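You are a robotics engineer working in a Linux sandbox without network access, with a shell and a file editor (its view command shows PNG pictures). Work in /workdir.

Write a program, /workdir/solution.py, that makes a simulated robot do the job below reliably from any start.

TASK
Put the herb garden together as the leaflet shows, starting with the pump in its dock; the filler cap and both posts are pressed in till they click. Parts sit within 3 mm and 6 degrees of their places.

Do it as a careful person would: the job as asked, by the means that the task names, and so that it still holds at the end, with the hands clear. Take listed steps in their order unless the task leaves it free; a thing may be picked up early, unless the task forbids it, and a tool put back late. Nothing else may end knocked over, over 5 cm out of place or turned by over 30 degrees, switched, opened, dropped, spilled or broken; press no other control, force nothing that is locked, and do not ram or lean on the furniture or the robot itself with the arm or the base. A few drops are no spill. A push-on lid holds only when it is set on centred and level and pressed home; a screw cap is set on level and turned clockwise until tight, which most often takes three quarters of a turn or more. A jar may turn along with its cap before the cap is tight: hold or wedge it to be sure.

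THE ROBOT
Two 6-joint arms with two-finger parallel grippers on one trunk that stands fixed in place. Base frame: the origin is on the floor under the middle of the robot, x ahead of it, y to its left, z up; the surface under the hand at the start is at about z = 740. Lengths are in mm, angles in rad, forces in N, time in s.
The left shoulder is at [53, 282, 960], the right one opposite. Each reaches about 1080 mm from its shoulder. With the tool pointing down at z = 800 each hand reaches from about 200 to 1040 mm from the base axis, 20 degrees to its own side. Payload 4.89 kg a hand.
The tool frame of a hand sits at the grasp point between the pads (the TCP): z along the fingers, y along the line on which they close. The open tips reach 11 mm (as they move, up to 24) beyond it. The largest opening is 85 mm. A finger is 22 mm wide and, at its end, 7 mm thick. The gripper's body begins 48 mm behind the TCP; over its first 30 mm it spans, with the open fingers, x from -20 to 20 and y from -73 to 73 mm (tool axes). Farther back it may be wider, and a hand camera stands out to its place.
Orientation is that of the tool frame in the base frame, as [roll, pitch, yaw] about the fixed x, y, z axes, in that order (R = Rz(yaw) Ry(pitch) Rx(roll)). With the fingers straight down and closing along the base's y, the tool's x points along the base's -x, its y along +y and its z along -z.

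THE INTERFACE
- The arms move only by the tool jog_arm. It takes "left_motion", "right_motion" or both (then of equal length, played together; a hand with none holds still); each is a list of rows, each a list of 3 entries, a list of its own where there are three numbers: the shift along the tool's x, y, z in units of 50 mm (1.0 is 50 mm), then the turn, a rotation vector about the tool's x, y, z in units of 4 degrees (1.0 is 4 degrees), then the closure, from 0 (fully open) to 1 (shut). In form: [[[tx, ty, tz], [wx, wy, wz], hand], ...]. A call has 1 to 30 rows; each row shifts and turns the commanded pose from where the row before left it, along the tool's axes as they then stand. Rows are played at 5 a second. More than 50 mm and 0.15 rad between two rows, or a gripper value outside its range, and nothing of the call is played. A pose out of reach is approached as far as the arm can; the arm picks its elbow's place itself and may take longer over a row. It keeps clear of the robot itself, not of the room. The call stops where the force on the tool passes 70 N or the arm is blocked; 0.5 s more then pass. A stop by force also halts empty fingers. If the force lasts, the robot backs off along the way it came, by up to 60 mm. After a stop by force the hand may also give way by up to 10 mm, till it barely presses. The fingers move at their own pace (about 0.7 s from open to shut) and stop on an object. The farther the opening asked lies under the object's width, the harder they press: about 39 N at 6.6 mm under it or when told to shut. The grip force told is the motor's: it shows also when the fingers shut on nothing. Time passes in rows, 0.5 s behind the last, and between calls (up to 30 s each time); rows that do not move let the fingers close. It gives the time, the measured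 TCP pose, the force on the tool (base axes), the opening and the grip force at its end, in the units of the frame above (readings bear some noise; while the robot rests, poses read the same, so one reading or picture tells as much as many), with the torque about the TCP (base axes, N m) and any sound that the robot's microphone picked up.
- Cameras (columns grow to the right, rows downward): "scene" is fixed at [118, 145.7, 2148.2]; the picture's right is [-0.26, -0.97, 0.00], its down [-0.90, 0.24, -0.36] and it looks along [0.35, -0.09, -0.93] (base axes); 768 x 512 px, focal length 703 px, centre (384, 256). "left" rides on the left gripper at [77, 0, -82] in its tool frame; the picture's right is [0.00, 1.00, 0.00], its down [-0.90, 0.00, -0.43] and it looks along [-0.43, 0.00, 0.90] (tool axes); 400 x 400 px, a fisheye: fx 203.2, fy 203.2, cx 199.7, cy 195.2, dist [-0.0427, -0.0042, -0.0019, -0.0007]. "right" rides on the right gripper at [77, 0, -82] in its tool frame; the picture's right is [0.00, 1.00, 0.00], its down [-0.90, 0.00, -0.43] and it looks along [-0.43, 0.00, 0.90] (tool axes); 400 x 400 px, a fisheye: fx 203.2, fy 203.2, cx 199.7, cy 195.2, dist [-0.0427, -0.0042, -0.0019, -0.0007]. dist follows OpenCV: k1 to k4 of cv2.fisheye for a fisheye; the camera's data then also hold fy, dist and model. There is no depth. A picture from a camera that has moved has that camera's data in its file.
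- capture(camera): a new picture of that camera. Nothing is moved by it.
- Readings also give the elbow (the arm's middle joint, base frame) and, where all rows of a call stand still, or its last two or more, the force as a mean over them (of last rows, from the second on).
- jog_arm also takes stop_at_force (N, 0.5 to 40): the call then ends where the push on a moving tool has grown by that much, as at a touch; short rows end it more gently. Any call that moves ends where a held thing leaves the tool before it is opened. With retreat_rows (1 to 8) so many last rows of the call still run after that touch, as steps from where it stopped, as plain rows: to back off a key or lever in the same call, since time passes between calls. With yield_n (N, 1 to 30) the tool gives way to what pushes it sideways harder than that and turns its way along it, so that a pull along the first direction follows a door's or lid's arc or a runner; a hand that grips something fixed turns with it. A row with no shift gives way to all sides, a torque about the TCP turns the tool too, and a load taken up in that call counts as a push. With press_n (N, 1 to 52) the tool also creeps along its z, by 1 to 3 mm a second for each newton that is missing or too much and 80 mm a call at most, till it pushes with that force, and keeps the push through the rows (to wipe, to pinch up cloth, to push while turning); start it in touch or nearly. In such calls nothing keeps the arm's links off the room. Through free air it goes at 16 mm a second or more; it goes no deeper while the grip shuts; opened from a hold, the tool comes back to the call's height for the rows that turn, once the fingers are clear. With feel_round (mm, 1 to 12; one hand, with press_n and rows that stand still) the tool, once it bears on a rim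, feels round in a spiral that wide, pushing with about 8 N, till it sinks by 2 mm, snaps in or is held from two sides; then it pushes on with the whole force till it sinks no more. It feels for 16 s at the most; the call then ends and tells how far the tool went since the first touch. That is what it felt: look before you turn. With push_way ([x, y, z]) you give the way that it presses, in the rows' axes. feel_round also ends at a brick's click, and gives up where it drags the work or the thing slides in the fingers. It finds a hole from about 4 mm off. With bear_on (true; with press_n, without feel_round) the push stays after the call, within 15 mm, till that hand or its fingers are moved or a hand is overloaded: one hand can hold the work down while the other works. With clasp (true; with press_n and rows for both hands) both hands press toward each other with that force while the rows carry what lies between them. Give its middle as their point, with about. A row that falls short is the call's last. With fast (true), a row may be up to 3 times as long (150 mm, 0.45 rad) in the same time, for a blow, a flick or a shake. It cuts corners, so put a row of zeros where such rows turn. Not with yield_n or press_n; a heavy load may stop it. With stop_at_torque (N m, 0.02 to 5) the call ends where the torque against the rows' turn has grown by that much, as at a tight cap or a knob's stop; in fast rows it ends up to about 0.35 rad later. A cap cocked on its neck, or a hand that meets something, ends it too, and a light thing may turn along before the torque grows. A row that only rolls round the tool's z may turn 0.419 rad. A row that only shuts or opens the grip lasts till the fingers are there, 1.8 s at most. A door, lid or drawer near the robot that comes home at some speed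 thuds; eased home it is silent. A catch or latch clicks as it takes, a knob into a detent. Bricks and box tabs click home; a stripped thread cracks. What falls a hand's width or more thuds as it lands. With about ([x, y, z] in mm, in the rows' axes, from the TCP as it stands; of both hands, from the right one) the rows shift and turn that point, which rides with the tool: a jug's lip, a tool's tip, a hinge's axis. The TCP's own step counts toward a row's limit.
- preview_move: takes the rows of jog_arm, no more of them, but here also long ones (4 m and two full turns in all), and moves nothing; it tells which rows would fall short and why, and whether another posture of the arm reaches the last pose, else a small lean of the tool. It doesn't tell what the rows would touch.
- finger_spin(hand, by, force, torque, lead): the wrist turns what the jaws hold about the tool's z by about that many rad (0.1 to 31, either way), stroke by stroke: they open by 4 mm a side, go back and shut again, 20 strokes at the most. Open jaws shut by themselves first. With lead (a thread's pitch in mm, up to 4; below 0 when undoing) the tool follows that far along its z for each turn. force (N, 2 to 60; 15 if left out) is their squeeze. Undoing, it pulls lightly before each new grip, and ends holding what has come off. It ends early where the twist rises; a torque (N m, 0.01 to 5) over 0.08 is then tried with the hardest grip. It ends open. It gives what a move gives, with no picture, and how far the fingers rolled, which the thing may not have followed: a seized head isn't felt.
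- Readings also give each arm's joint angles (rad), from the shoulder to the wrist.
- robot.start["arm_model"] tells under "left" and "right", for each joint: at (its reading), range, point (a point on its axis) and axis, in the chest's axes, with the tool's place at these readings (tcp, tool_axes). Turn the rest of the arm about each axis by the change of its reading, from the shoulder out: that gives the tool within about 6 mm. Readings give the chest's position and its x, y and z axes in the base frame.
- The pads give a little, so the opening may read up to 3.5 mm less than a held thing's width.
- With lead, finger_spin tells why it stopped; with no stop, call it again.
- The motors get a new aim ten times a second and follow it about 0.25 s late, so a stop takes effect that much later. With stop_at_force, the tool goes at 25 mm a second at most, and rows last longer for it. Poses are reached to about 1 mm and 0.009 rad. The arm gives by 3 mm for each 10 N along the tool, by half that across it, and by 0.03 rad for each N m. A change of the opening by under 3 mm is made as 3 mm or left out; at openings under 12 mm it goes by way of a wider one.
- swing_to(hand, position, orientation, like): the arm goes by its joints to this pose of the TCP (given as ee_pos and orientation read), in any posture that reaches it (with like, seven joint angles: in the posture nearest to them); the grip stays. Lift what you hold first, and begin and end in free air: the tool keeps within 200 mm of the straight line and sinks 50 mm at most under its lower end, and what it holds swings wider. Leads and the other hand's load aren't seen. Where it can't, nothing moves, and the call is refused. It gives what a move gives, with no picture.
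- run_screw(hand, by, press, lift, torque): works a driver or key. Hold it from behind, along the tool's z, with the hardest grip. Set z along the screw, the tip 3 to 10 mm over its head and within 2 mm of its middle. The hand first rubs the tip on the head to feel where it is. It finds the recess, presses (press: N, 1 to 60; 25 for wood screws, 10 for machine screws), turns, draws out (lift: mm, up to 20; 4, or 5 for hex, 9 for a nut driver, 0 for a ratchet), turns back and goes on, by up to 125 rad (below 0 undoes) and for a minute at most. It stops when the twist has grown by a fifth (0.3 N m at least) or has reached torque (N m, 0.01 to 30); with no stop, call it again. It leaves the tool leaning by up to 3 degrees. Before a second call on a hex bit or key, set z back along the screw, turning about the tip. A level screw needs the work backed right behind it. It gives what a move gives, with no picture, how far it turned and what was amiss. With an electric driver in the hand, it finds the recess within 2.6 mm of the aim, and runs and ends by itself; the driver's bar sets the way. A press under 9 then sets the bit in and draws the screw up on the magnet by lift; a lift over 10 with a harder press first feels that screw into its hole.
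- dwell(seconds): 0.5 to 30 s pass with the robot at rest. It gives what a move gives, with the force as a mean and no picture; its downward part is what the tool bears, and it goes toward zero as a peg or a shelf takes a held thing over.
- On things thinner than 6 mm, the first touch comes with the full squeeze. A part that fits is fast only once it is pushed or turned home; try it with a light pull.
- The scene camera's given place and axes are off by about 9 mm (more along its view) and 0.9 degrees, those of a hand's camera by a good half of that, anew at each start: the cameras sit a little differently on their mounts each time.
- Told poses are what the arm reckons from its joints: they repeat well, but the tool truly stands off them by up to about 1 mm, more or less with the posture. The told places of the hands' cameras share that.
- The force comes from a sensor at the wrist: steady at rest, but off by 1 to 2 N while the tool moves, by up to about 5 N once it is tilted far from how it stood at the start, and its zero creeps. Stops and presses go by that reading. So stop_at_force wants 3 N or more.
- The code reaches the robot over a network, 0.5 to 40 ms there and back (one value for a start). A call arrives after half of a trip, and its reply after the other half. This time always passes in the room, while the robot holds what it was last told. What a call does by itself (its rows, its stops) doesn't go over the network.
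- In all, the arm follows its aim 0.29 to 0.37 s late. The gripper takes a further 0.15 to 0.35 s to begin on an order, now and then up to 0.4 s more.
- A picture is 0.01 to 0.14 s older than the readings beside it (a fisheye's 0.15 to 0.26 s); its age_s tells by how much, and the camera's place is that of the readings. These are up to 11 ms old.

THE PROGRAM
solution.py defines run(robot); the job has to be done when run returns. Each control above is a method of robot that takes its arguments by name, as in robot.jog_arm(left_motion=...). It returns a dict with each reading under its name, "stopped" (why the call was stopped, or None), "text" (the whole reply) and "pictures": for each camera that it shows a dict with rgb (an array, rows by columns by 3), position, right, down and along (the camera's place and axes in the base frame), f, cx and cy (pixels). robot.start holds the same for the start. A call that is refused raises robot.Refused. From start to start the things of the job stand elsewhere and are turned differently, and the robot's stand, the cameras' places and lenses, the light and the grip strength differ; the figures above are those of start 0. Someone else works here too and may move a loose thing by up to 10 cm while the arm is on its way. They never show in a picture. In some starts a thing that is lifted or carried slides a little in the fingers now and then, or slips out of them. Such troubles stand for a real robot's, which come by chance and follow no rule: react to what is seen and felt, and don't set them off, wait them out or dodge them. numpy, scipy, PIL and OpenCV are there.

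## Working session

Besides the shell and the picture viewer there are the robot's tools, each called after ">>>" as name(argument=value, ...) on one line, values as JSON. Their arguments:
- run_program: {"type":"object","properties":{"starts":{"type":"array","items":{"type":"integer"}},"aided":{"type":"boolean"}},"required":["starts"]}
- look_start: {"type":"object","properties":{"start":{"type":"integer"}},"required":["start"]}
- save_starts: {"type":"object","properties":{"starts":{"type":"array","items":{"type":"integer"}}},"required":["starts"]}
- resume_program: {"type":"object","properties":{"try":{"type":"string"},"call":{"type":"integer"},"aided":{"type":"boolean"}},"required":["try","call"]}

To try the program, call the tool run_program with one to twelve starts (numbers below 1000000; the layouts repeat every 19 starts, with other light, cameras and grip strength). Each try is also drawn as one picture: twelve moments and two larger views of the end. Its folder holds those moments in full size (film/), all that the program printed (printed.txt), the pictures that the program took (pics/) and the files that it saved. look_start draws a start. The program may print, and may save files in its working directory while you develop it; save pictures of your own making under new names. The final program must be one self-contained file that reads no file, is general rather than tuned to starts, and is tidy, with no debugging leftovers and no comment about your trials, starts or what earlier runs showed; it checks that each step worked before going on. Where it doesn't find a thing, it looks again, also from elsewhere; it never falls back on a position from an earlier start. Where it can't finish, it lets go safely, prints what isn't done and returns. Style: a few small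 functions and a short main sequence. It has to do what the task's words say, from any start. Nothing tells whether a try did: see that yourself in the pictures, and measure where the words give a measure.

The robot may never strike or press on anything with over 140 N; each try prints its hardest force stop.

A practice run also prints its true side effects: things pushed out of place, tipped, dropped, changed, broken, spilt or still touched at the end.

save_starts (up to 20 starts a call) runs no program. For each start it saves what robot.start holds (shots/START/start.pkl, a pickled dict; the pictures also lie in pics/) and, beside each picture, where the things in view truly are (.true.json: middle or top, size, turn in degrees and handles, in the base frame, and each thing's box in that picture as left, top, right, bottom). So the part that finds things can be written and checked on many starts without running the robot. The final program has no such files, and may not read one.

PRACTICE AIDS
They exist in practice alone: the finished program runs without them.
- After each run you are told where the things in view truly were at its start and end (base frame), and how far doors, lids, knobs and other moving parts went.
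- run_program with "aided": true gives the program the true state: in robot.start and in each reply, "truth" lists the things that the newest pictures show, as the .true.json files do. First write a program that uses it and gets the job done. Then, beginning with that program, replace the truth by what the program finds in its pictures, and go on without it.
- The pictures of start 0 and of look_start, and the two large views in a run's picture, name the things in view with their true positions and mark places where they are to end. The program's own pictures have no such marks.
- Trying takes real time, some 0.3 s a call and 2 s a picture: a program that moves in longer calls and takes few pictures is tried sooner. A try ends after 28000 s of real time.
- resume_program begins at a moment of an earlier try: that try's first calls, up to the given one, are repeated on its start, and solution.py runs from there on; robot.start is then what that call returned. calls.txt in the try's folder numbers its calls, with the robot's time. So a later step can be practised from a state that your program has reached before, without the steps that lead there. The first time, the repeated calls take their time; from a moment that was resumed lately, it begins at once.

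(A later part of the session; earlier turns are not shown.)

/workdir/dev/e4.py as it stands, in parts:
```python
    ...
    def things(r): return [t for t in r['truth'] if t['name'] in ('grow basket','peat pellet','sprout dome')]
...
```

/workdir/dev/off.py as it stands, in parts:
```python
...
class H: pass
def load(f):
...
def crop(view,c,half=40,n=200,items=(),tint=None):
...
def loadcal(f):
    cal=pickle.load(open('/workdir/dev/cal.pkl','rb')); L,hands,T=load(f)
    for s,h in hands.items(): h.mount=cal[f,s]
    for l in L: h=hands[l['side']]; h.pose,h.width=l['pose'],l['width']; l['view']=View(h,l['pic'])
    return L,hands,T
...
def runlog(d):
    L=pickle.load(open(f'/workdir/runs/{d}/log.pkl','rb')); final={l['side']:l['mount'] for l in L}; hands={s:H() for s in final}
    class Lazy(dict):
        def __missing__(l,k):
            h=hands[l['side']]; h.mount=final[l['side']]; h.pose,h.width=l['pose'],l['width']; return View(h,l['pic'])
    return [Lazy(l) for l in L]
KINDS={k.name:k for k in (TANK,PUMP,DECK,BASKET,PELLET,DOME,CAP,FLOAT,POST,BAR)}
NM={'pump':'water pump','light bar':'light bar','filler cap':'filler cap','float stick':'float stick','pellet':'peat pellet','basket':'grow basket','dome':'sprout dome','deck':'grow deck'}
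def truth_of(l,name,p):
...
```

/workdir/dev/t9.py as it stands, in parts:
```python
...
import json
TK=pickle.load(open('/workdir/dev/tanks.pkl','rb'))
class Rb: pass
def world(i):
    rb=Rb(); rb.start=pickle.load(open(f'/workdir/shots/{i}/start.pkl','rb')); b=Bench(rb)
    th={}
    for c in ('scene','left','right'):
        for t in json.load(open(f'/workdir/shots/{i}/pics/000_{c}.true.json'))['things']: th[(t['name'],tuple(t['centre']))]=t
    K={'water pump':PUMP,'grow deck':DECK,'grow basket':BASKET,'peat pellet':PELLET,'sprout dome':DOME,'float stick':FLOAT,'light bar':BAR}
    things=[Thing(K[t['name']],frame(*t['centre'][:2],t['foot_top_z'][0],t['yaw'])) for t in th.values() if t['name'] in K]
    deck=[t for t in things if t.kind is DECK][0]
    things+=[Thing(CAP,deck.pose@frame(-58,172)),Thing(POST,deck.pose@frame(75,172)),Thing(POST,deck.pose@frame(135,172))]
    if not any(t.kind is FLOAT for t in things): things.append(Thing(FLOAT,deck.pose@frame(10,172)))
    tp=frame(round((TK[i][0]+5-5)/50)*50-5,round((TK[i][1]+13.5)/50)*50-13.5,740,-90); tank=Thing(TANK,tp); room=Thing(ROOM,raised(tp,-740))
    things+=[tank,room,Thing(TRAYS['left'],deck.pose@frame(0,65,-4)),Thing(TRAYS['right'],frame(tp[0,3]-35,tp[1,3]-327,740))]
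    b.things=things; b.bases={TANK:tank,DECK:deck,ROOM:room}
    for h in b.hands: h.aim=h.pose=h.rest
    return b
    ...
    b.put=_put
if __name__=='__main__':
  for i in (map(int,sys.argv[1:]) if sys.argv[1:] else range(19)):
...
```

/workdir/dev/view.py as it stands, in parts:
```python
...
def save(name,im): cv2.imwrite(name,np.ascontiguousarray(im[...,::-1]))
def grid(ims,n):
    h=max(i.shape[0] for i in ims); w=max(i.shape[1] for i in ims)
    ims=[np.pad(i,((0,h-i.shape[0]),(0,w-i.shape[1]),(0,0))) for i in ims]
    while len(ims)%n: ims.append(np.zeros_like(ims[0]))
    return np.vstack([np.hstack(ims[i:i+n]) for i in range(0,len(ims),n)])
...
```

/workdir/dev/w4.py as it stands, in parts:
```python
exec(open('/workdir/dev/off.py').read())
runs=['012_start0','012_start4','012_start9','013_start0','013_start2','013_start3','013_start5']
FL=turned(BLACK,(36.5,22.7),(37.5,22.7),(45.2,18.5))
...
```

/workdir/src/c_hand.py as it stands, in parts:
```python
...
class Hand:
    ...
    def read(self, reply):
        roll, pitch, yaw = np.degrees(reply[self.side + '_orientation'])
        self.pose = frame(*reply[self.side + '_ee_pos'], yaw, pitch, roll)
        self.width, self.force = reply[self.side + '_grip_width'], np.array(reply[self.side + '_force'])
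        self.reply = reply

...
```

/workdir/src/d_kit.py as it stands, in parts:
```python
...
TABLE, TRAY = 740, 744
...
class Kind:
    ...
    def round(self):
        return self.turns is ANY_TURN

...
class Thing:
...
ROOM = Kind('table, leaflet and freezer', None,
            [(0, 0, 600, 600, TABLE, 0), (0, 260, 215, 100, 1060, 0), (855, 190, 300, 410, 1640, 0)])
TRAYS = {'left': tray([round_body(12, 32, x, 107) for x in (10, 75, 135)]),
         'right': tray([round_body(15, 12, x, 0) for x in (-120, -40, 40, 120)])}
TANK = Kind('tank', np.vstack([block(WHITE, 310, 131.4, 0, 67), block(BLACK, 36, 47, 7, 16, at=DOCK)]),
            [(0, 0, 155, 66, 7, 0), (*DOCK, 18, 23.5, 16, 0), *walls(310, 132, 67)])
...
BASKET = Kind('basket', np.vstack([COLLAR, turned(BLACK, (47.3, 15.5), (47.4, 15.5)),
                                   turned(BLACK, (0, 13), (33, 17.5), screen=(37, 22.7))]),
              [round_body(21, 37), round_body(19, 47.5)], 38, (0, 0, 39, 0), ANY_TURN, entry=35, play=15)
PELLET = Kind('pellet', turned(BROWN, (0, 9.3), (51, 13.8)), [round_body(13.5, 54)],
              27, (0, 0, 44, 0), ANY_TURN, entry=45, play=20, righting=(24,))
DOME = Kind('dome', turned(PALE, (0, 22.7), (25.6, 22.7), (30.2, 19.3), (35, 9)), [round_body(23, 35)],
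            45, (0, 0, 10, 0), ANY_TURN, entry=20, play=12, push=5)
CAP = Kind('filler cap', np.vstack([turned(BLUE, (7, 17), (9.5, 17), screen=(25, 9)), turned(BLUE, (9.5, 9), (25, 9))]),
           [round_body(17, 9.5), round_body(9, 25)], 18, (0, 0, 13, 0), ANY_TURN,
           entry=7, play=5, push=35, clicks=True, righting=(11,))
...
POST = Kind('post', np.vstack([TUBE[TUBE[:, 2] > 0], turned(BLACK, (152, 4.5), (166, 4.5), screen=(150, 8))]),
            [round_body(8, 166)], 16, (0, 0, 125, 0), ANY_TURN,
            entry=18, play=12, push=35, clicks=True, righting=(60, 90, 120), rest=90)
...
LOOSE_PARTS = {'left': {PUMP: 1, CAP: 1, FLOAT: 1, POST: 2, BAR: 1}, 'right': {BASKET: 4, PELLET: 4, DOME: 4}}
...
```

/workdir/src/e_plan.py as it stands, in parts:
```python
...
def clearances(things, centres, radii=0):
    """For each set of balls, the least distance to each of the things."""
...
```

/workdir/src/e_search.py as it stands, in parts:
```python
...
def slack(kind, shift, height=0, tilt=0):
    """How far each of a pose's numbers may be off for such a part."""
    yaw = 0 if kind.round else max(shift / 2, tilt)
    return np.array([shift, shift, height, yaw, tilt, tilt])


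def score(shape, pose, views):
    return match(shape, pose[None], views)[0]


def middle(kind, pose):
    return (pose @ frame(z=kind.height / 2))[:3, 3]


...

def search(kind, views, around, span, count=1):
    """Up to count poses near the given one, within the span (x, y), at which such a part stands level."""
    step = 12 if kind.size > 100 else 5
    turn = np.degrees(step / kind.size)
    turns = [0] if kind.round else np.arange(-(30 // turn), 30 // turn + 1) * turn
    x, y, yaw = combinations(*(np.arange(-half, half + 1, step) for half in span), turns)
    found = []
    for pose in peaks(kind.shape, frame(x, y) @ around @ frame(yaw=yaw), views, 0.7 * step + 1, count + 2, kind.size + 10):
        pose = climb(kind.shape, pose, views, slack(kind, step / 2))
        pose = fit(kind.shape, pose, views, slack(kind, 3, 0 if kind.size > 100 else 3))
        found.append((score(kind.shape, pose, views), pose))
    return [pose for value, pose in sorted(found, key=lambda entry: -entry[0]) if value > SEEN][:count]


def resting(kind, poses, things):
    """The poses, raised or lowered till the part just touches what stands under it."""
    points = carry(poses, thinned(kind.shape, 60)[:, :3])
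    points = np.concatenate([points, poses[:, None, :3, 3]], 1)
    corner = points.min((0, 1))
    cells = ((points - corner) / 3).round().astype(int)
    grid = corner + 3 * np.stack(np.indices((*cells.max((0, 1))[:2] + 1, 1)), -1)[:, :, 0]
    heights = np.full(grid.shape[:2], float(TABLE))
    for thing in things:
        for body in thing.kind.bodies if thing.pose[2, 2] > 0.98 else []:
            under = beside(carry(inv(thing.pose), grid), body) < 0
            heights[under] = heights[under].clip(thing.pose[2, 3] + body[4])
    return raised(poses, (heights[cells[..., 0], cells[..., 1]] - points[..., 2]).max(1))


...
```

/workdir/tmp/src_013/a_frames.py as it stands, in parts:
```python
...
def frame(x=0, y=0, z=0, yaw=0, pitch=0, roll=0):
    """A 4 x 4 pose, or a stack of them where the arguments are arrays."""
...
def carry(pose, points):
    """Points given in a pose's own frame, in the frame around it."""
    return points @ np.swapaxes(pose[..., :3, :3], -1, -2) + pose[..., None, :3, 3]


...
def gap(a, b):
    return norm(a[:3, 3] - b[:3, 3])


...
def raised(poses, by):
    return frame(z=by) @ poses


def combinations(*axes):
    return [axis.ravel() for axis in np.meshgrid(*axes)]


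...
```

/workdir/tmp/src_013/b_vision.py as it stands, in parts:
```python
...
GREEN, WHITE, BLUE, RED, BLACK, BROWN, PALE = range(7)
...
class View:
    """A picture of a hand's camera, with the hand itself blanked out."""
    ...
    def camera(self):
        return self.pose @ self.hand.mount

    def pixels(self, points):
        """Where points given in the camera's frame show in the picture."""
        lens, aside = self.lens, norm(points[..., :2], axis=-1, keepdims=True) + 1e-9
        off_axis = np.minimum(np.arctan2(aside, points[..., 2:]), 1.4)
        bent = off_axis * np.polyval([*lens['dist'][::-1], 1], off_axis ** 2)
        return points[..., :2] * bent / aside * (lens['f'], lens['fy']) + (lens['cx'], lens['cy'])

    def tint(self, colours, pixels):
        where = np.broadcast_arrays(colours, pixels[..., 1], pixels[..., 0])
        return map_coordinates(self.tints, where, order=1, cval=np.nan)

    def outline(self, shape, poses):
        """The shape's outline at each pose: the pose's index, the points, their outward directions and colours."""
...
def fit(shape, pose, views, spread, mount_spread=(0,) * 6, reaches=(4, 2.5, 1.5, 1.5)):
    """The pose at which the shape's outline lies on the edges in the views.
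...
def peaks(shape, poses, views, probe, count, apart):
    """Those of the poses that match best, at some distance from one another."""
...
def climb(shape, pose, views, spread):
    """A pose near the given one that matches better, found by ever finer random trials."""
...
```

View /tmp/a.png

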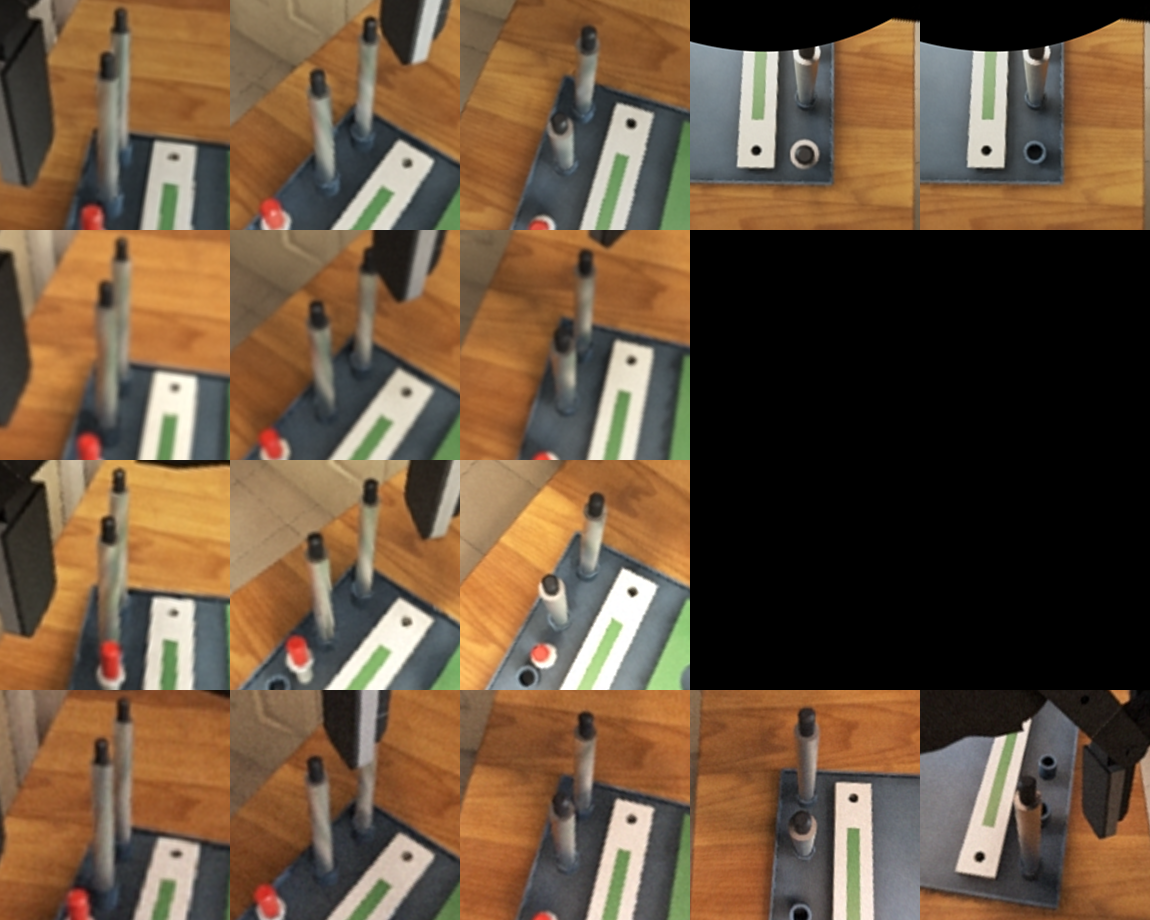

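```bash
cd /workdir && cat > dev/x4.py <<'Q'
exec(open('/workdir/dev/off.py').read())
ims=[]
for d,cs in (('014_start2',[(847.4,-192.8,740),(740,-445,744)]),('014_start7',[(749.4,-243,740),(640,-529,744)]),('014_start5',[(846.8,-199.3,740),(741,-500,744)])):
    L=runlog(d); ls=[l for l in L if 'survey' in l['name'] and l['side']=='right'][:3]; vs=[l['view'] for l in ls]
    for c in cs:
        p=fit(DOME.shape,frame(*c),vs,slack(DOME,2)); print(d,c,[round(float(score(DOME.shape,p,[v])),2) for v in vs],round(score(DOME.shape,p,vs),2))
        ims+=[crop(v,middle(DOME,p),50,190,[(DOME.shape,p)]) for v in vs]
save('/tmp/a.png',grid(ims,6))
Q
python dev/x4.py
```

```text
014_start2 (847.4, -192.8, 740) [0.47, 0.45, 0.44] 0.45
014_start2 (740, -445, 744) [0.69, 0.31, 0.34] 0.44
014_start7 (749.4, -243, 740) [0.53, 0.45, 0.4] 0.46
014_start7 (640, -529, 744) [0.61, 0.4, 0.18] 0.43
014_start5 (846.8, -199.3, 740) [0.46, 0.4, 0.49] 0.45
014_start5 (741, -500, 744) [0.64, 0.17, 0.31] 0.37
```

View /tmp/a.png

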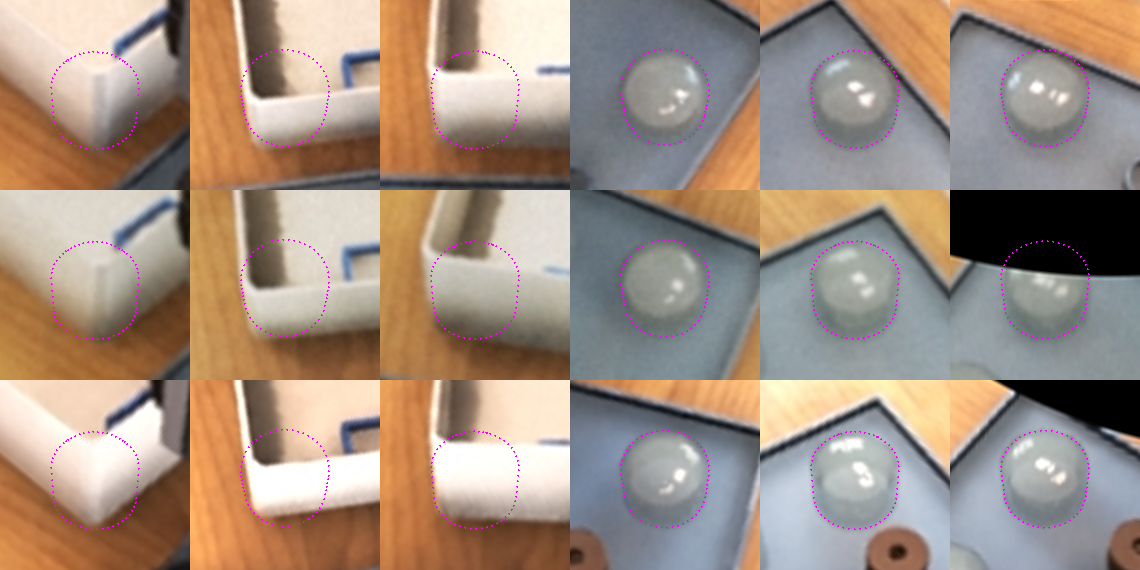

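```bash
cd /workdir && cat > dev/mkset.py <<'Q'
# survey data set: views + true poses + tank + tray for each logged run
exec(open('/workdir/dev/off.py').read())
out=[]
for d in sorted(glob.glob('/workdir/runs/0*_start*')):
    d=d.split('/')[-1]
    if d[:3] not in ('008','012','013','014'): continue
    try:
        if d[:3]=='008': L,_,_=loadcal(f'/workdir/runs/{d}/log.pkl')
        else: L=runlog(d)
    except Exception as e: print(d,repr(e)[:80]); continue
    print(d,[l['name'] for l in L[:22]] if d in('008_start19','012_start0') else '')
Q
python dev/mkset.py 2>&1 | cut -c1-700 | head -30; python - <<'Q'
import pickle;print(list(pickle.load(open('/workdir/dev/cal.pkl','rb')))[:2])
Q
```

```text
008_start19 ['over', 'over', 'deck', 'deck', 'deck', 'deck', 'deck', 'deck2', 'deck2', 'deck2', 'row', 'row', 'row', 'hover', 'hover', 'hover', 'tankL', 'tankL', 'tank', 'tank', 'tank', 'tank']
008_start21 
008_start22 
008_start23 
008_start25 
008_start26 
008_start27 
008_start31 
008_start34 
008_start37 
012_start0 ['run/run/find_bases', 'find_bases/calibrate/look_from', 'find_bases/calibrate/look_from', 'find_bases/calibrate/look_from', 'find_bases/calibrate/look_from', 'find_bases/survey/look_from', 'find_bases/survey/look_from', 'find_bases/survey/look_from', 'find_bases/calibrate/look_from', 'find_bases/calibrate/look_from', 'find_bases/calibrate/look_from', 'find_bases/calibrate/look_from', 'find_bases/survey/look_from', 'find_bases/survey/look_from', 'find_bases/survey/look_from', 'run/install/sight', 'install/take/sight', 'run/install/take', 'run/install/put', 'install/put/sight', 'run/install/sight', 'install/take/sight']
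012_start3 
012_start4 
012_start9 
013_start0 
013_start2 
013_start3 
013_start5 
014_start0 
014_start12 
014_start2 
014_start5 
014_start7 
014_start9 
[('/workdir/runs/008_start19/log.pkl', 'left'), ('/workdir/runs/008_start19/log.pkl', 'deck')]
```

```bash
cd /workdir && python - <<'Q'
def sub(f,a,b):
    s=open(f).read(); assert s.count(a)==1,(f,a,s.count(a)); open(f,'w').write(s.replace(a,b))
def between(f,a,b,new):
    s=open(f).read(); i=s.index(a); j=s.index(b,i) if b else len(s); open(f,'w').write(s[:i]+new+s[j:])
between('src/e_search.py','def search','def resting','''def apart(kind, pose, things):
    """Whether a part at this pose would stay out of the things."""
    core = carry(pose, np.linspace((0, 0, 0.3 * kind.height), (0, 0, 0.7 * kind.height), 5))
    return not things or clearances(things, core).min() > 0.4 * min(kind.size, kind.height / 2)


def search(kind, views, around, span, count=1, things=(), holders=()):
    """Up to count poses, within the span (x, y) of the given one or in the holders, at which such a part stands level."""
    step = 12 if kind.size > 100 else 5
    turn = np.degrees(step / kind.size)
    turns = [0] if kind.round else np.arange(-(30 // turn), 30 // turn + 1) * turn
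    x, y, yaw = combinations(*(np.arange(-half, half + 1, step) for half in span), turns)
    seeds = peaks(kind.shape, frame(x, y) @ around @ frame(yaw=yaw), views, 0.7 * step + 1, 2 * count + 3, kind.size + 10)
    poses = [fit(kind.shape, climb(kind.shape, pose, views, slack(kind, step / 2)), views, slack(kind, 3, 3 * (kind.size < 100)))
             for pose in [*seeds, *holders]]
    found = []
    for pose in sorted(poses, key=lambda pose: -score(kind.shape, pose, views)):
        if score(kind.shape, pose, views) > SEEN and apart(kind, pose, [*things, *found]):
            found.append(Thing(kind, pose))
    return found[:count]


''')
Q
cat > dev/sv.py <<'Q'
exec(open('/workdir/dev/off.py').read())
TK=pickle.load(open('/workdir/dev/tanks.pkl','rb'))
def cases(pre=('008','012','013','014')):
    for d in sorted(glob.glob('/workdir/runs/0*_start*')):
        d=d.split('/')[-1]; i=int(d.split('start')[1])%19
        if d[:3] not in pre: continue
        if d[:3]=='008':
            import pickle as P; cal=P.load(open('/workdir/dev/cal.pkl','rb')); f=f'/workdir/runs/{d}/log.pkl'
            L,_,_=loadcal(f); sel=lambda side:[l for l in L if l['side']==side and l['name'] in('row','tray')]
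        else:
            L=runlog(d); sel=lambda side:[l for l in L[:25] if 'survey' in l['name'] and l['side']==side][:3]
        T={(t['name'],tuple(np.round(np.array(t['centre'])/8))):t for l in L[:40 if d[:3]=='008' else 15] for t in l['truth'] or []}
        tank=frame(round(TK[i][0]/50)*50-5,round((TK[i][1]+13.5)/50)*50-13.5,740,-90)
        yield d,{s:[l['view'] for l in sel(s)] for s in('left','right')},list(T.values()),tank
def evaluate(kind,side,pre=('008','012','013','014'),show=False):
    global SEEN
    SEEN=-1; R=[]
    for d,vs,T,tank in cases(pre):
        vs=vs[side]
        if not vs: continue
        tr=[np.array(t['centre'][:2]) for t in T if t['name']==NM.get(kind.name)]
        deck=[t for t in T if t['name']=='grow deck']
        x,y=(np.array(deck[0]['centre'][:2])+(0,140)) if side=='left' else tank[:2,3]+(-20,-330)
        n=LOOSE_PARTS[side][kind]; hold=[]
        if kind in(POST,CAP):
            tp=search(TRAYS[side],vs,frame(x,y,TABLE),(120,120))[0].pose
            tr=[(tp@frame(a,107))[:2,3] for a in ((75,135) if kind is POST else (-58,))]
        f=search(kind,vs,frame(x,y,TRAY),(260,210),n+2,[Thing(TANK,tank)],hold)
        e=[(score(kind.shape,t.pose,vs),min(norm(t.pose[:2,3]-c) for c in tr)) for t in f]
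        lim=35 if kind is CAP else 8
        good=[s for s,x in e if x<lim]; bad=[s for s,x in e if x>=lim]+[0]
        R.append((d[2:].replace('_start','.'),min(good) if len(good)>=n else 0,max(bad)))
    print(kind.name,' '.join(f'{d}:{g*100:.0f}/{b*100:.0f}' for d,g,b in sorted(R,key=lambda r:r[1]-r[2])[:7]),'| mean %.2f %.2f max false %.2f'%(np.mean([r[1] for r in R]),np.mean([r[2] for r in R]),max(r[2] for r in R)),flush=True)
if __name__=='__main__':
    for n in sys.argv[1:]:
        k=KINDS[n]; evaluate(k,'left' if k in LOOSE_PARTS['left'] else 'right')
Q
python - <<'Q'
import pickle;L=pickle.load(open('/workdir/runs/008_start19/log.pkl','rb'));print([(l['name'],l['side'][0]) for l in L[20:]])
Q
```

```text
[('tank', 'r'), ('tank', 'r'), ('tray', 'r'), ('tray', 'r'), ('tray', 'r'), ('hover', 'r'), ('hover', 'r'), ('hover', 'r'), ('hover', 'r'), ('hover', 'r'), ('hover', 'r')]
```

```bash
cd /workdir && export OMP_NUM_THREADS=1 OPENBLAS_NUM_THREADS=1; (time python dev/sv.py dome pump "float stick" pellet) 2>&1 | tail -8 & python dev/sv.py post "filler cap" basket "light bar" 2>&1 | tail; wait
```

```text
dome 4.2:0/52 8.34:0/43 8.19:47/67 4.5:37/48 8.31:50/60 3.2:45/53 8.26:50/56 | mean 0.46 0.49 max false 0.67
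pump 8.19:71/39 8.21:74/42 8.25:77/43 8.22:74/34 8.34:73/33 8.23:70/30 8.37:77/37 | mean 0.75 0.32 max false 0.43
float stick 4.2:81/42 4.12:79/39 8.27:79/39 3.2:82/41 8.31:77/36 8.19:80/37 8.23:85/42 | mean 0.84 0.37 max false 0.42
pellet 8.34:0/51 8.22:75/72 8.37:58/42 8.19:75/52 8.27:66/42 4.0:81/56 2.0:82/53 | mean 0.75 0.47 max false 0.72

real	7m22.875s
user	7m15.642s
sys	0m3.534s
post 8.31:55/61 4.12:62/63 8.21:68/65 8.22:55/51 3.2:70/62 8.27:69/61 8.34:71/62 | mean 0.69 0.50 max false 0.65
filler cap 3.0:53/33 4.0:53/30 2.0:53/30 8.34:59/34 4.7:60/35 3.2:61/34 8.37:58/32 | mean 0.60 0.31 max false 0.36
basket 8.25:72/42 8.26:79/43 8.37:73/34 8.23:83/43 4.7:76/31 8.22:80/36 4.2:73/29 | mean 0.80 0.34 max false 0.43
light bar 8.31:0/59 8.23:91/40 8.26:93/39 8.34:95/40 8.19:93/36 4.2:92/34 8.37:95/35 | mean 0.89 0.32 max false 0.59
```

```bash
cd /workdir && cat > dev/sv1.py <<'Q'
src=open('/workdir/dev/sv.py').read(); exec(src[:src.index('def evaluate')])
SEEN=0.3; side=sys.argv[1]; out=[]
for d,vs,T,tank in cases():
    vs=vs[side]
    if not vs: continue
    deck=[t for t in T if t['name']=='grow deck']
    x,y=(np.array(deck[0]['centre'][:2])+(0,140)) if side=='left' else tank[:2,3]+(-20,-330)
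    tp=search(TRAYS[side],vs,frame(x,y,TABLE),(120,120))[0].pose
    c=dict(run=d,side=side,raw=[(v.lens,v.pose,v.hand.mount) for v in vs],tank=tank,tray=tp,xy=(x,y),T=T,true={},false={})
    for kind in ((POST,) if side=='left' else (DOME,PELLET)):
        tr=[frame(*t['centre'][:2],t['foot_top_z'][0]) for t in T if t['name']==NM.get(kind.name)]
        if kind is POST: tr=[frame(*(tp@frame(a,107,4))[:3,3]) for a in (75,135)]
        tr=[fit(kind.shape,p,vs,slack(kind,2)) for p in tr]
        f=search(kind,vs,frame(x,y,TRAY),(260,210),len(tr)+3)
        c['true'][kind.name]=tr; c['false'][kind.name]=[t.pose for t in f if min(gap(t.pose,p) for p in tr)>12]
    out.append(c)
pickle.dump(out,open(f'/workdir/tmp/sv_{side}.pkl','wb'))
Q
export OMP_NUM_THREADS=1 OPENBLAS_NUM_THREADS=1; python dev/sv1.py left & time python dev/sv1.py right; wait
cat > dev/sv2.py <<'Q'
exec(open('/workdir/dev/off.py').read())
CS={s:pickle.load(open(f'/workdir/tmp/sv_{s}.pkl','rb')) for s in('left','right')}
def views_of(c):
    h=H(); vs=[]
    for lens,pose,mount in c['raw']: h.pose,h.width,h.mount=pose,85,mount; vs.append(View(h,lens))
    return vs
def table(name,f,keep=False):
    kind=KINDS[name]; R=[]
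    for c in CS['left' if kind is POST else 'right']:
        vs=views_of(c)
        for w in('true','false'):
            R+=[(w=='true',f(kind,p,vs),c,p) for p in c[w][name]]
    t=np.sort([r[1] for r in R if r[0]]); b=np.sort([r[1] for r in R if not r[0]])[::-1]
    print(name,'true',t[:6],'med %.2f'%np.median(t),'false',b[:6],'med %.2f'%np.median(b),flush=True); return R
if __name__=='__main__':
    ims=[]
    for n in ('dome','pellet','post'):
        R=table(n,lambda k,p,vs:score(k.shape,p,vs)); k=KINDS[n]
        for r in sorted([r for r in R if r[0]],key=lambda r:r[1])[:3]+sorted([r for r in R if not r[0]],key=lambda r:-r[1])[:3]:
            for v in views_of(r[2])[:3]:
                im=crop(v,middle(k,r[3]),max(45,k.height*.6),130,[(k.shape[::2],r[3])]); cv2.putText(im,f"{r[2]['run'][2:].replace('_start','.')} {'T' if r[0] else 'F'}{score(k.shape,r[3],[v]):.2f}",(2,12),0,.4,(255,255,0),1); ims.append(im)
    save('/tmp/a.png',grid(ims,9))
Q
python dev/sv2.py
```

```text
dome true [0.36 0.37 0.4  0.43 0.44 0.44] med 0.60 false [0.66 0.66 0.6  0.56 0.53 0.53] med 0.43
pellet true [0.25 0.6  0.64 0.66 0.67 0.68] med 0.85 false [0.72 0.61 0.55 0.55 0.53 0.53] med 0.40
post true [0.53 0.54 0.58 0.6  0.62 0.62] med 0.75 false [0.63 0.62 0.62 0.61 0.61 0.6 ] med 0.43
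real	3m34.873s
user	5m16.676s
sys	0m2.208s
```

View /tmp/a.png

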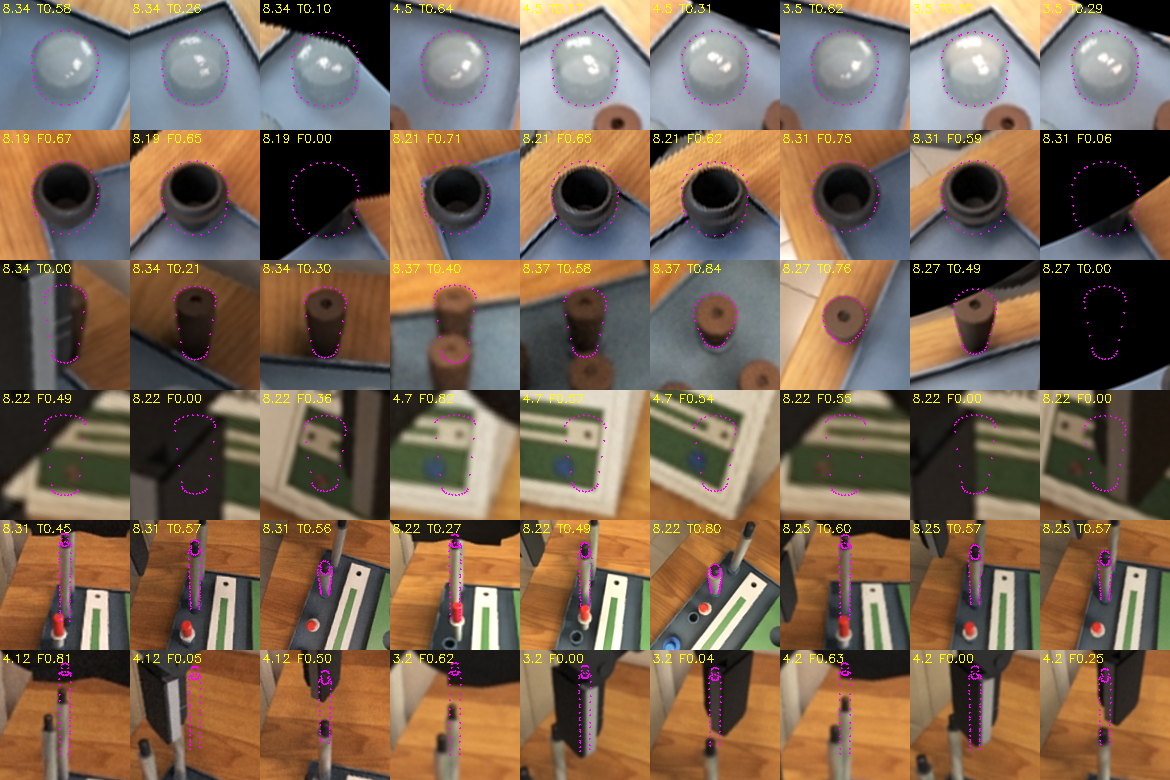

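```bash
cd /workdir && cat > dev/sv3.py <<'Q'
src=open('/workdir/dev/sv2.py').read(); exec(src[:src.index('if __name__')])
def parts(kind,p,vs,probe):
    out=[]
    for view in vs:
        i, points, outward, colours = view.outline(kind.shape, p[None])
        pairs = points[:, None] + outward[:, None] * np.array([[-probe], [probe]])
        px=view.pixels(carry((inv(view.camera()) @ p[None])[i], pairs))
        inner, outer = view.tint(colours[:, None], px).T
        out.append(inner-outer)
    return out
for n in ('dome','pellet','post'):
    kind=KINDS[n]; D=[]
    for c in CS['left' if kind is POST else 'right']:
        vs=views_of(c); th=[Thing(TANK,c['tank']),Thing(ROOM,raised(c['tank'],-740))]+[Thing(BASKET,frame(*t['centre'][:2],744)) for t in c['T'] if t['name']=='grow basket']
        D+=[(w=='true',{pr:parts(kind,p,vs,pr) for pr in (2,3)}) for w in('true','false') for p in c[w][n] if w=='true' or apart(kind,p,th)]
    for pr in (2,3):
      for sc in (25,15,10,6):
        def f(ds):
            d=np.concatenate(ds); return np.nansum(np.tanh(d/sc))/max(np.isfinite(d).sum(),.5*len(d))
        t=np.sort([f(d[pr]) for w,d in D if w]); b=np.sort([f(d[pr]) for w,d in D if not w])[::-1]
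        print(n,pr,sc,'true',t[:6],'med %.2f'%np.median(t),'false',b[:6],'med %.2f'%np.median(b),flush=True)
Q
python dev/sv3.py
```

```text
dome 2 25 true [0.36 0.37 0.4  0.43 0.44 0.44] med 0.60 false [0.56 0.48 0.48 0.47 0.47 0.46] med 0.42
dome 2 15 true [0.43 0.45 0.45 0.54 0.55 0.55] med 0.76 false [0.65 0.56 0.54 0.51 0.51 0.51] med 0.47
dome 2 10 true [0.45 0.47 0.51 0.58 0.6  0.63] med 0.84 false [0.69 0.61 0.59 0.58 0.58 0.54] med 0.50
dome 2 6 true [0.45 0.48 0.56 0.6  0.62 0.68] med 0.91 false [0.71 0.67 0.66 0.66 0.64 0.59] med 0.51
dome 3 25 true [0.48 0.49 0.5  0.54 0.56 0.58] med 0.72 false [0.67 0.59 0.52 0.52 0.51 0.51] med 0.47
dome 3 15 true [0.53 0.54 0.57 0.64 0.64 0.66] med 0.85 false [0.74 0.67 0.61 0.59 0.58 0.57] med 0.50
dome 3 10 true [0.55 0.55 0.63 0.68 0.69 0.7 ] med 0.91 false [0.76 0.72 0.67 0.64 0.63 0.61] med 0.53
dome 3 6 true [0.56 0.56 0.67 0.69 0.7  0.72] med 0.96 false [0.78 0.77 0.73 0.69 0.68 0.63] med 0.54
pellet 2 25 true [0.25 0.6  0.64 0.66 0.67 0.68] med 0.85 false [0.55 0.53 0.53 0.53 0.53 0.52] med 0.40
pellet 2 15 true [0.28 0.64 0.68 0.72 0.75 0.76] med 0.93 false [0.67 0.66 0.65 0.65 0.63 0.62] med 0.48
pellet 2 10 true [0.3  0.66 0.68 0.75 0.77 0.78] med 0.97 false [0.73 0.73 0.72 0.72 0.69 0.67] med 0.53
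pellet 2 6 true [0.31 0.68 0.69 0.77 0.77 0.79] med 0.99 false [0.79 0.78 0.78 0.77 0.74 0.71] med 0.57
pellet 3 25 true [0.26 0.63 0.67 0.68 0.72 0.76] med 0.90 false [0.64 0.63 0.63 0.62 0.61 0.61] med 0.46
pellet 3 15 true [0.3  0.64 0.71 0.73 0.77 0.84] med 0.97 false [0.73 0.73 0.72 0.71 0.69 0.68] med 0.53
pellet 3 10 true [0.32 0.64 0.73 0.77 0.79 0.84] med 0.99 false [0.78 0.78 0.77 0.77 0.74 0.71] med 0.56
pellet 3 6 true [0.33 0.63 0.74 0.79 0.8  0.84] med 1.00 false [0.81 0.81 0.8  0.8  0.78 0.74] med 0.59
post 2 25 true [0.53 0.54 0.58 0.6  0.62 0.62] med 0.75 false [0.61 0.59 0.58 0.56 0.55 0.52] med 0.40
post 2 15 true [0.55 0.57 0.6  0.63 0.65 0.65] med 0.79 false [0.66 0.64 0.61 0.61 0.59 0.58] med 0.44
post 2 10 true [0.56 0.57 0.61 0.65 0.65 0.66] med 0.81 false [0.69 0.66 0.64 0.63 0.62 0.61] med 0.45
post 2 6 true [0.57 0.58 0.62 0.66 0.66 0.67] med 0.82 false [0.72 0.67 0.67 0.65 0.65 0.64] med 0.45
post 3 25 true [0.56 0.58 0.63 0.65 0.65 0.65] med 0.78 false [0.65 0.61 0.6  0.6  0.58 0.58] med 0.44
post 3 15 true [0.58 0.62 0.65 0.67 0.67 0.69] med 0.82 false [0.71 0.65 0.63 0.63 0.62 0.62] med 0.47
post 3 10 true [0.59 0.63 0.66 0.68 0.68 0.7 ] med 0.84 false [0.75 0.68 0.66 0.65 0.63 0.63] med 0.48
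post 3 6 true [0.59 0.63 0.66 0.68 0.69 0.71] med 0.85 false [0.78 0.7  0.67 0.66 0.65 0.64] med 0.48
```

```bash
cd /workdir && cat > dev/sv4.py <<'Q'
src=open('/workdir/dev/sv2.py').read(); exec(src[:src.index('if __name__')])
import matplotlib; matplotlib.use('Agg'); import matplotlib.pyplot as plt
fig,ax=plt.subplots(2,3,figsize=(13,8))
for j,n in enumerate(('dome','pellet','post')):
    kind=KINDS[n]; D={True:[],False:[]}
    for c in CS['left' if kind is POST else 'right']:
        vs=views_of(c); th=[Thing(TANK,c['tank']),Thing(ROOM,raised(c['tank'],-740))]+[Thing(BASKET,frame(*t['centre'][:2],744)) for t in c['T'] if t['name']=='grow basket']
        for w in('true','false'):
            for p in c[w][n]:
                if w=='false' and not apart(kind,p,th): continue
                for view in vs:
                    i,P,o,col=view.outline(kind.shape,p[None]); px=view.pixels(carry(inv(view.camera())@p,P-2.5*o)); ok=np.isfinite(view.tint(col,px))&(col!=BLACK)
                    px=px[ok].round().astype(int).clip(0,399); D[w=='true'].append(view.lens['rgb'][px[:,1],px[:,0]][::5].astype(float)+8)
    for w,cl in((False,'r'),(True,'b')):
        X=np.vstack(D[w]); a,b,l=np.log(X[:,0]/X[:,1]),np.log(X[:,2]/X[:,1]),np.log(X[:,1])
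        ax[0,j].plot(a,b,cl+',',alpha=.5); ax[1,j].plot(a,l,cl+',',alpha=.5); ax[0,j].set_title(n)
        if w: print(n,[np.percentile(q,[2,10,50,90,98]) for q in (a,b,l)])
plt.tight_layout(); plt.savefig('/tmp/a.png',dpi=80)
Q
python dev/sv4.py
```

```text
Traceback (most recent call last):
  File "/workdir/dev/sv4.py", line 2, in <module>
    import matplotlib; matplotlib.use('Agg'); import matplotlib.pyplot as plt
    ^^^^^^^^^^^^^^^^^
ModuleNotFoundError: No module named 'matplotlib'
```

View /tmp/a.png

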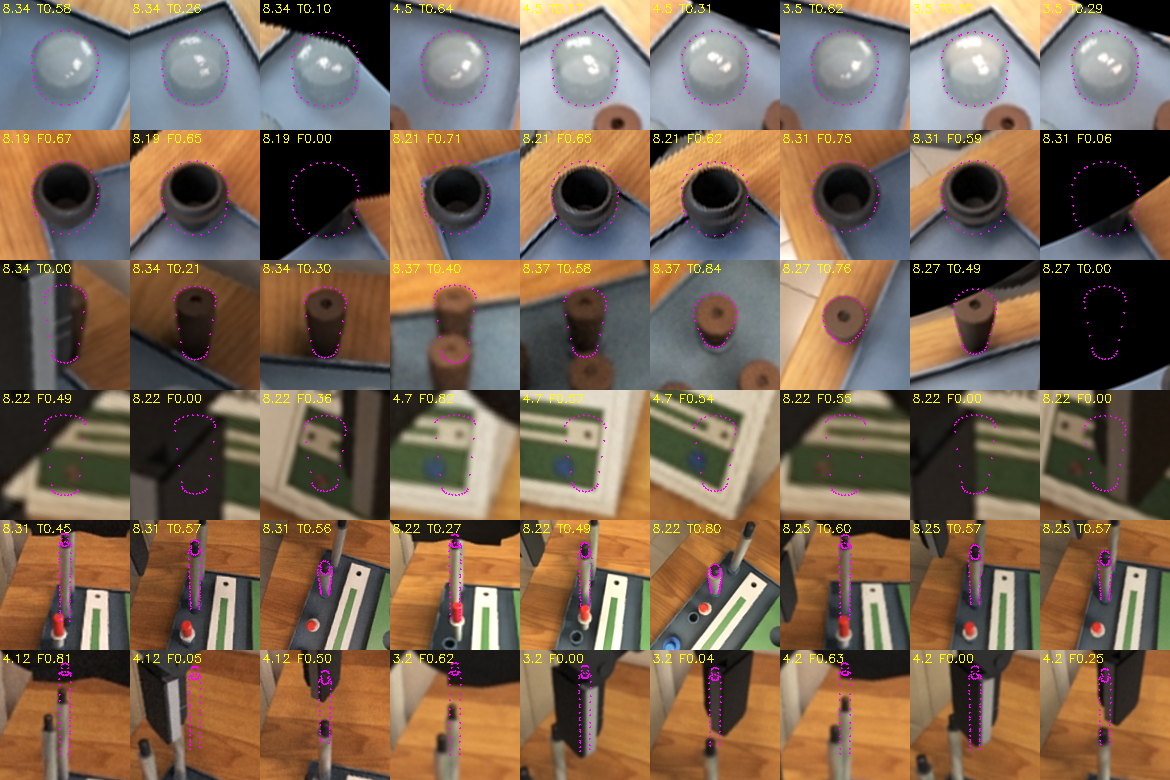

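```bash
cd /workdir && python - <<'Q'
s=open('dev/sv4.py').read()
s=s.replace("import matplotlib; matplotlib.use('Agg'); import matplotlib.pyplot as plt\nfig,ax=plt.subplots(2,3,figsize=(13,8))","IM=np.full((600,900,3),255,np.uint8); IM[::300]=0; IM[:,::300]=0; IM[150]=180; IM[:,100::300]=180")
s=s.replace("ax[0,j].plot(a,b,cl+',',alpha=.5); ax[1,j].plot(a,l,cl+',',alpha=.5); ax[0,j].set_title(n)","x=(300*j+(100+a*250).clip(0,299)).astype(int); IM[(150-b*150).clip(0,299).astype(int),x]=IM[(300+(5.7-l)*100).clip(300,599).astype(int),x]=(0,0,255) if w else (255,0,0)")
s=s.replace("plt.tight_layout(); plt.savefig('/tmp/a.png',dpi=80)","save('/tmp/a.png',IM)")
open('dev/sv4.py','w').write(s)
Q
python dev/sv4.py
```

```text
dome [array([-0.14, -0.11, -0.05,  0.03,  0.11]), array([-0.12, -0.06,  0.  ,  0.06,  0.1 ]), array([4.41, 4.54, 4.8 , 5.06, 5.2 ])]
pellet [array([-0.03,  0.08,  0.27,  0.35,  0.42]), array([-0.4 , -0.27, -0.17, -0.02,  0.06]), array([2.89, 3.26, 4.09, 4.55, 4.74])]
post [array([-0.16, -0.09,  0.04,  0.25,  0.34]), array([-0.33, -0.24, -0.08,  0.05,  0.13]), array([3.66, 4.13, 4.68, 5.13, 5.25])]
```

View /tmp/a.png

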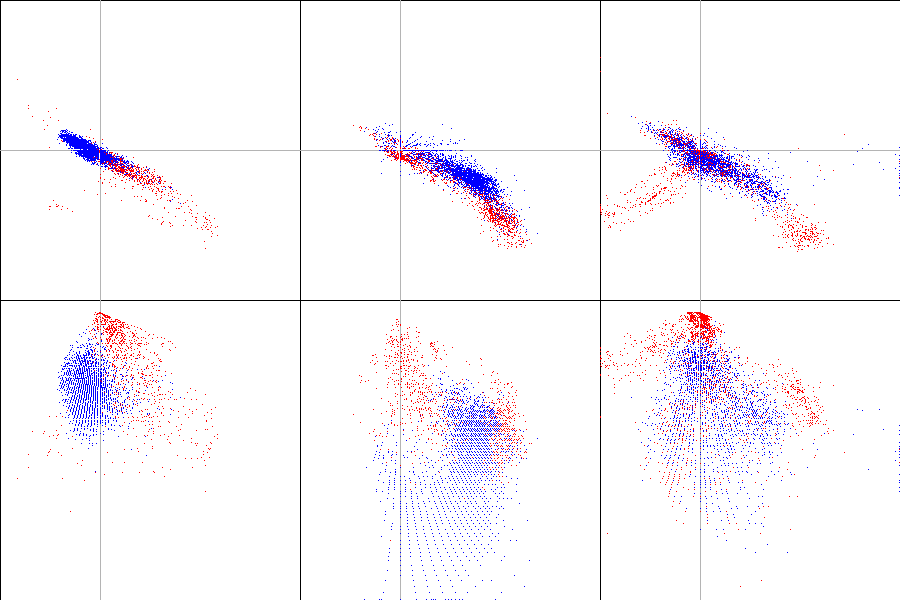

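```bash
cd /workdir && cat > dev/sv3.py <<'Q'
src=open('/workdir/dev/sv2.py').read(); exec(src[:src.index('if __name__')])
def parts(kind,p,vs,probe):
    out=[]
    for view in vs:
        i, points, outward, colours = view.outline(kind.shape, p[None])
        pairs = points[:, None] + outward[:, None] * np.array([[-probe], [probe]])
        px=view.pixels(carry((inv(view.camera()) @ p[None])[i], pairs))
        inner, outer = view.tint(colours[:, None], px).T; q=px[:,0].round().astype(int).clip(0,399)
        out.append(np.c_[inner-outer,colours,view.lens['rgb'][q[:,1],q[:,0]]])
    return np.vstack(out)
def gate(X,v):
    c,r,g,b=X[:,1:].T
    pale=(g<195)&(r<1.25*g+3)&(r>0.78*g-3) if v==1 else (g<185)&(r<1.17*g+3)&(r>0.78*g-3)
    brown=(g<115)&(b>0.68*g-3)&(r>1.15*g-3)
    return np.where(c==PALE,pale,np.where(c==BROWN,brown,1)) if v else 1
for n in ('dome','pellet','post'):
    kind=KINDS[n]; D=[]
    for c in CS['left' if kind is POST else 'right']:
        vs=views_of(c); th=[Thing(TANK,c['tank']),Thing(ROOM,raised(c['tank'],-740))]+[Thing(BASKET,frame(*t['centre'][:2],744)) for t in c['T'] if t['name']=='grow basket']
        D+=[(w=='true',{pr:parts(kind,p,vs,pr) for pr in (2,2.5,3)}) for w in('true','false') for p in c[w][n] if w=='true' or apart(kind,p,th)]
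    for pr,sc,v in ((2,25,1),(2.5,18,1),(2.5,18,2),(3,15,1),(2.5,12,1)):
        def f(X):
            d=X[:,0]; return np.nansum(np.minimum(np.tanh(d/sc),gate(X,v)))/max(np.isfinite(d).sum(),.5*len(d))
        t=np.sort([f(d[pr]) for w,d in D if w]); b=np.sort([f(d[pr]) for w,d in D if not w])[::-1]
        print(n,pr,sc,v,'true',t[:6],'med %.2f'%np.median(t),'false',b[:6],'med %.2f'%np.median(b),flush=True)
Q
python dev/sv3.py
```

```text
dome 2 25 1 true [0.36 0.37 0.37 0.43 0.43 0.44] med 0.60 false [0.54 0.34 0.34 0.32 0.3  0.29] med 0.22
dome 2.5 18 1 true [0.43 0.44 0.49 0.56 0.57 0.58] med 0.77 false [0.66 0.4  0.34 0.33 0.33 0.32] med 0.23
dome 2.5 18 2 true [0.38 0.39 0.48 0.51 0.55 0.55] med 0.76 false [0.61 0.35 0.3  0.27 0.26 0.26] med 0.11
dome 3 15 1 true [0.44 0.47 0.57 0.6  0.64 0.65] med 0.85 false [0.74 0.46 0.37 0.34 0.33 0.32] med 0.24
dome 2.5 12 1 true [0.45 0.46 0.55 0.63 0.63 0.64] med 0.86 false [0.7  0.44 0.34 0.33 0.33 0.32] med 0.23
pellet 2 25 1 true [-0.    0.41  0.42  0.46  0.51  0.51] med 0.78 false [0.34 0.28 0.23 0.22 0.22 0.22] med 0.14
pellet 2.5 18 1 true [0.1  0.47 0.5  0.58 0.58 0.61] med 0.88 false [0.41 0.32 0.28 0.26 0.25 0.25] med 0.16
pellet 2.5 18 2 true [0.1  0.47 0.5  0.58 0.58 0.61] med 0.88 false [0.41 0.32 0.28 0.26 0.25 0.25] med 0.16
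pellet 3 15 1 true [0.23 0.49 0.53 0.61 0.66 0.67] med 0.92 false [0.44 0.35 0.33 0.31 0.28 0.25] med 0.18
pellet 2.5 12 1 true [0.12 0.48 0.52 0.6  0.61 0.64] med 0.91 false [0.44 0.35 0.29 0.27 0.26 0.25] med 0.16
post 2 25 1 true [0.43 0.45 0.47 0.52 0.53 0.55] med 0.68 false [0.49 0.47 0.46 0.44 0.41 0.4 ] med 0.18
post 2.5 18 1 true [0.48 0.49 0.51 0.57 0.6  0.6 ] med 0.75 false [0.58 0.54 0.51 0.48 0.47 0.45] med 0.17
post 2.5 18 2 true [0.42 0.43 0.46 0.52 0.54 0.54] med 0.69 false [0.5  0.5  0.45 0.43 0.42 0.4 ] med 0.15
post 3 15 1 true [0.5  0.53 0.55 0.61 0.62 0.65] med 0.79 false [0.65 0.6  0.53 0.52 0.51 0.49] med 0.17
post 2.5 12 1 true [0.49 0.5  0.52 0.58 0.61 0.61] med 0.76 false [0.61 0.58 0.53 0.49 0.48 0.48] med 0.18
```

```bash
cd /workdir && cat > dev/sv5.py <<'Q'
src=open('/workdir/dev/sv2.py').read(); exec(src[:src.index('if __name__')])
kind=PELLET; D=[]
for c in CS['right']:
    vs=views_of(c); th=[Thing(TANK,c['tank']),Thing(ROOM,raised(c['tank'],-740))]+[Thing(BASKET,frame(*t['centre'][:2],744)) for t in c['T'] if t['name']=='grow basket']
    for w in('true','false'):
        for p in c[w]['pellet']:
            if w=='false' and not apart(kind,p,th): continue
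            X=[]
            for view in vs:
                i,P,o,col=view.outline(kind.shape,p[None]); px=view.pixels(carry(inv(view.camera())@p,P[:,None]+o[:,None]*np.array([[-2.5],[2.5]]))); ok=np.isfinite(view.tint(col[:,None],px)).all(1)
                rgb=np.stack([map_coordinates(view.lens['rgb'][...,k].astype(float),[px[...,1],px[...,0]],order=1) for k in range(3)],-1); rgb[~ok]=np.nan; X.append(rgb)
            D.append((w=='true',np.vstack(X),c['run'],p,abs(p[2,3]-740)<1))
for w,X,r,p,tab in D:
    if w and tab: print(r,np.nanpercentile(X[:,0],[20,80],axis=0).round(),np.nanmedian(X[:,1],0).round()) if 0 else print(r,*np.nanpercentile(X[:,0],[20,80],axis=0).round(),np.nanmedian(X[:,1],0).round())
def ev(name,tint,gate,sc=18):
    def f(X):
        d=tint(*X[:,0].T)-tint(*X[:,1].T); return np.nansum(np.minimum(np.tanh(d/sc),gate(*X[:,0].T)))/max(np.isfinite(d).sum(),.5*len(d))
    t=np.sort([f(X) for w,X,*_ in D if w]); b=np.sort([f(X) for w,X,*_ in D if not w])[::-1]
    print(name,'true',t[:6],'med %.2f'%np.median(t),'false',b[:4],'med %.2f'%np.median(b))
old=lambda r,g,b:np.minimum(3*(r-g),150-r)
g1=lambda r,g,b:(g<115)&(b>0.68*g-3)&(r>1.15*g-3); g2=lambda r,g,b:(g<120)&(b>0.66*g-6)&(r>1.15*g-4)
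ev('old g1',old,g1); ev('old g2',old,g2)
for k,m in ((200,25),(300,15),(300,30),(400,20)):
    ev(f'ratio{k},{m}',lambda r,g,b:np.minimum(k*(r-g)/(g+m),150-r),g2)
ev('ratio b',lambda r,g,b:np.minimum(300*(r-g)/(g+15),150-r+100*((b+8)/(g+8)-.8)),g2)
ev('ratio b2',lambda r,g,b:np.minimum(300*(r-g)/(g+15),130-r+200*((b+8)/(g+8)-.8)),g2)
Q
python dev/sv5.py
```

```text
008_start27 [51. 39. 31.] [122.  87.  68.] [143. 102.  86.]
008_start34 [15. 11.  8.] [75. 49. 32.] [96. 67. 45.]
008_start37 [51. 37. 31.] [146. 101.  74.] [160. 129. 103.]
old g1 true [0.17 0.47 0.5  0.57 0.59 0.62] med 0.87 false [0.41 0.32 0.27 0.26] med 0.18
old g2 true [0.28 0.51 0.6  0.67 0.68 0.72] med 0.88 false [0.42 0.39 0.37 0.35] med 0.25
ratio200,25 true [0.44 0.53 0.55 0.71 0.74 0.75] med 0.89 false [0.42 0.39 0.39 0.38] med 0.26
ratio300,15 true [0.6  0.6  0.74 0.74 0.77 0.78] med 0.92 false [0.52 0.39 0.37 0.31] med 0.24
ratio300,30 true [0.53 0.58 0.59 0.74 0.74 0.77] med 0.91 false [0.48 0.4  0.38 0.33] med 0.25
ratio400,20 true [0.61 0.62 0.73 0.75 0.75 0.78] med 0.92 false [0.54 0.37 0.36 0.31] med 0.23
ratio b true [0.59 0.61 0.69 0.74 0.74 0.78] med 0.92 false [0.57 0.34 0.33 0.28] med 0.20
ratio b2 true [0.5  0.56 0.57 0.57 0.58 0.59] med 0.89 false [0.64 0.26 0.25 0.25] med 0.13
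```

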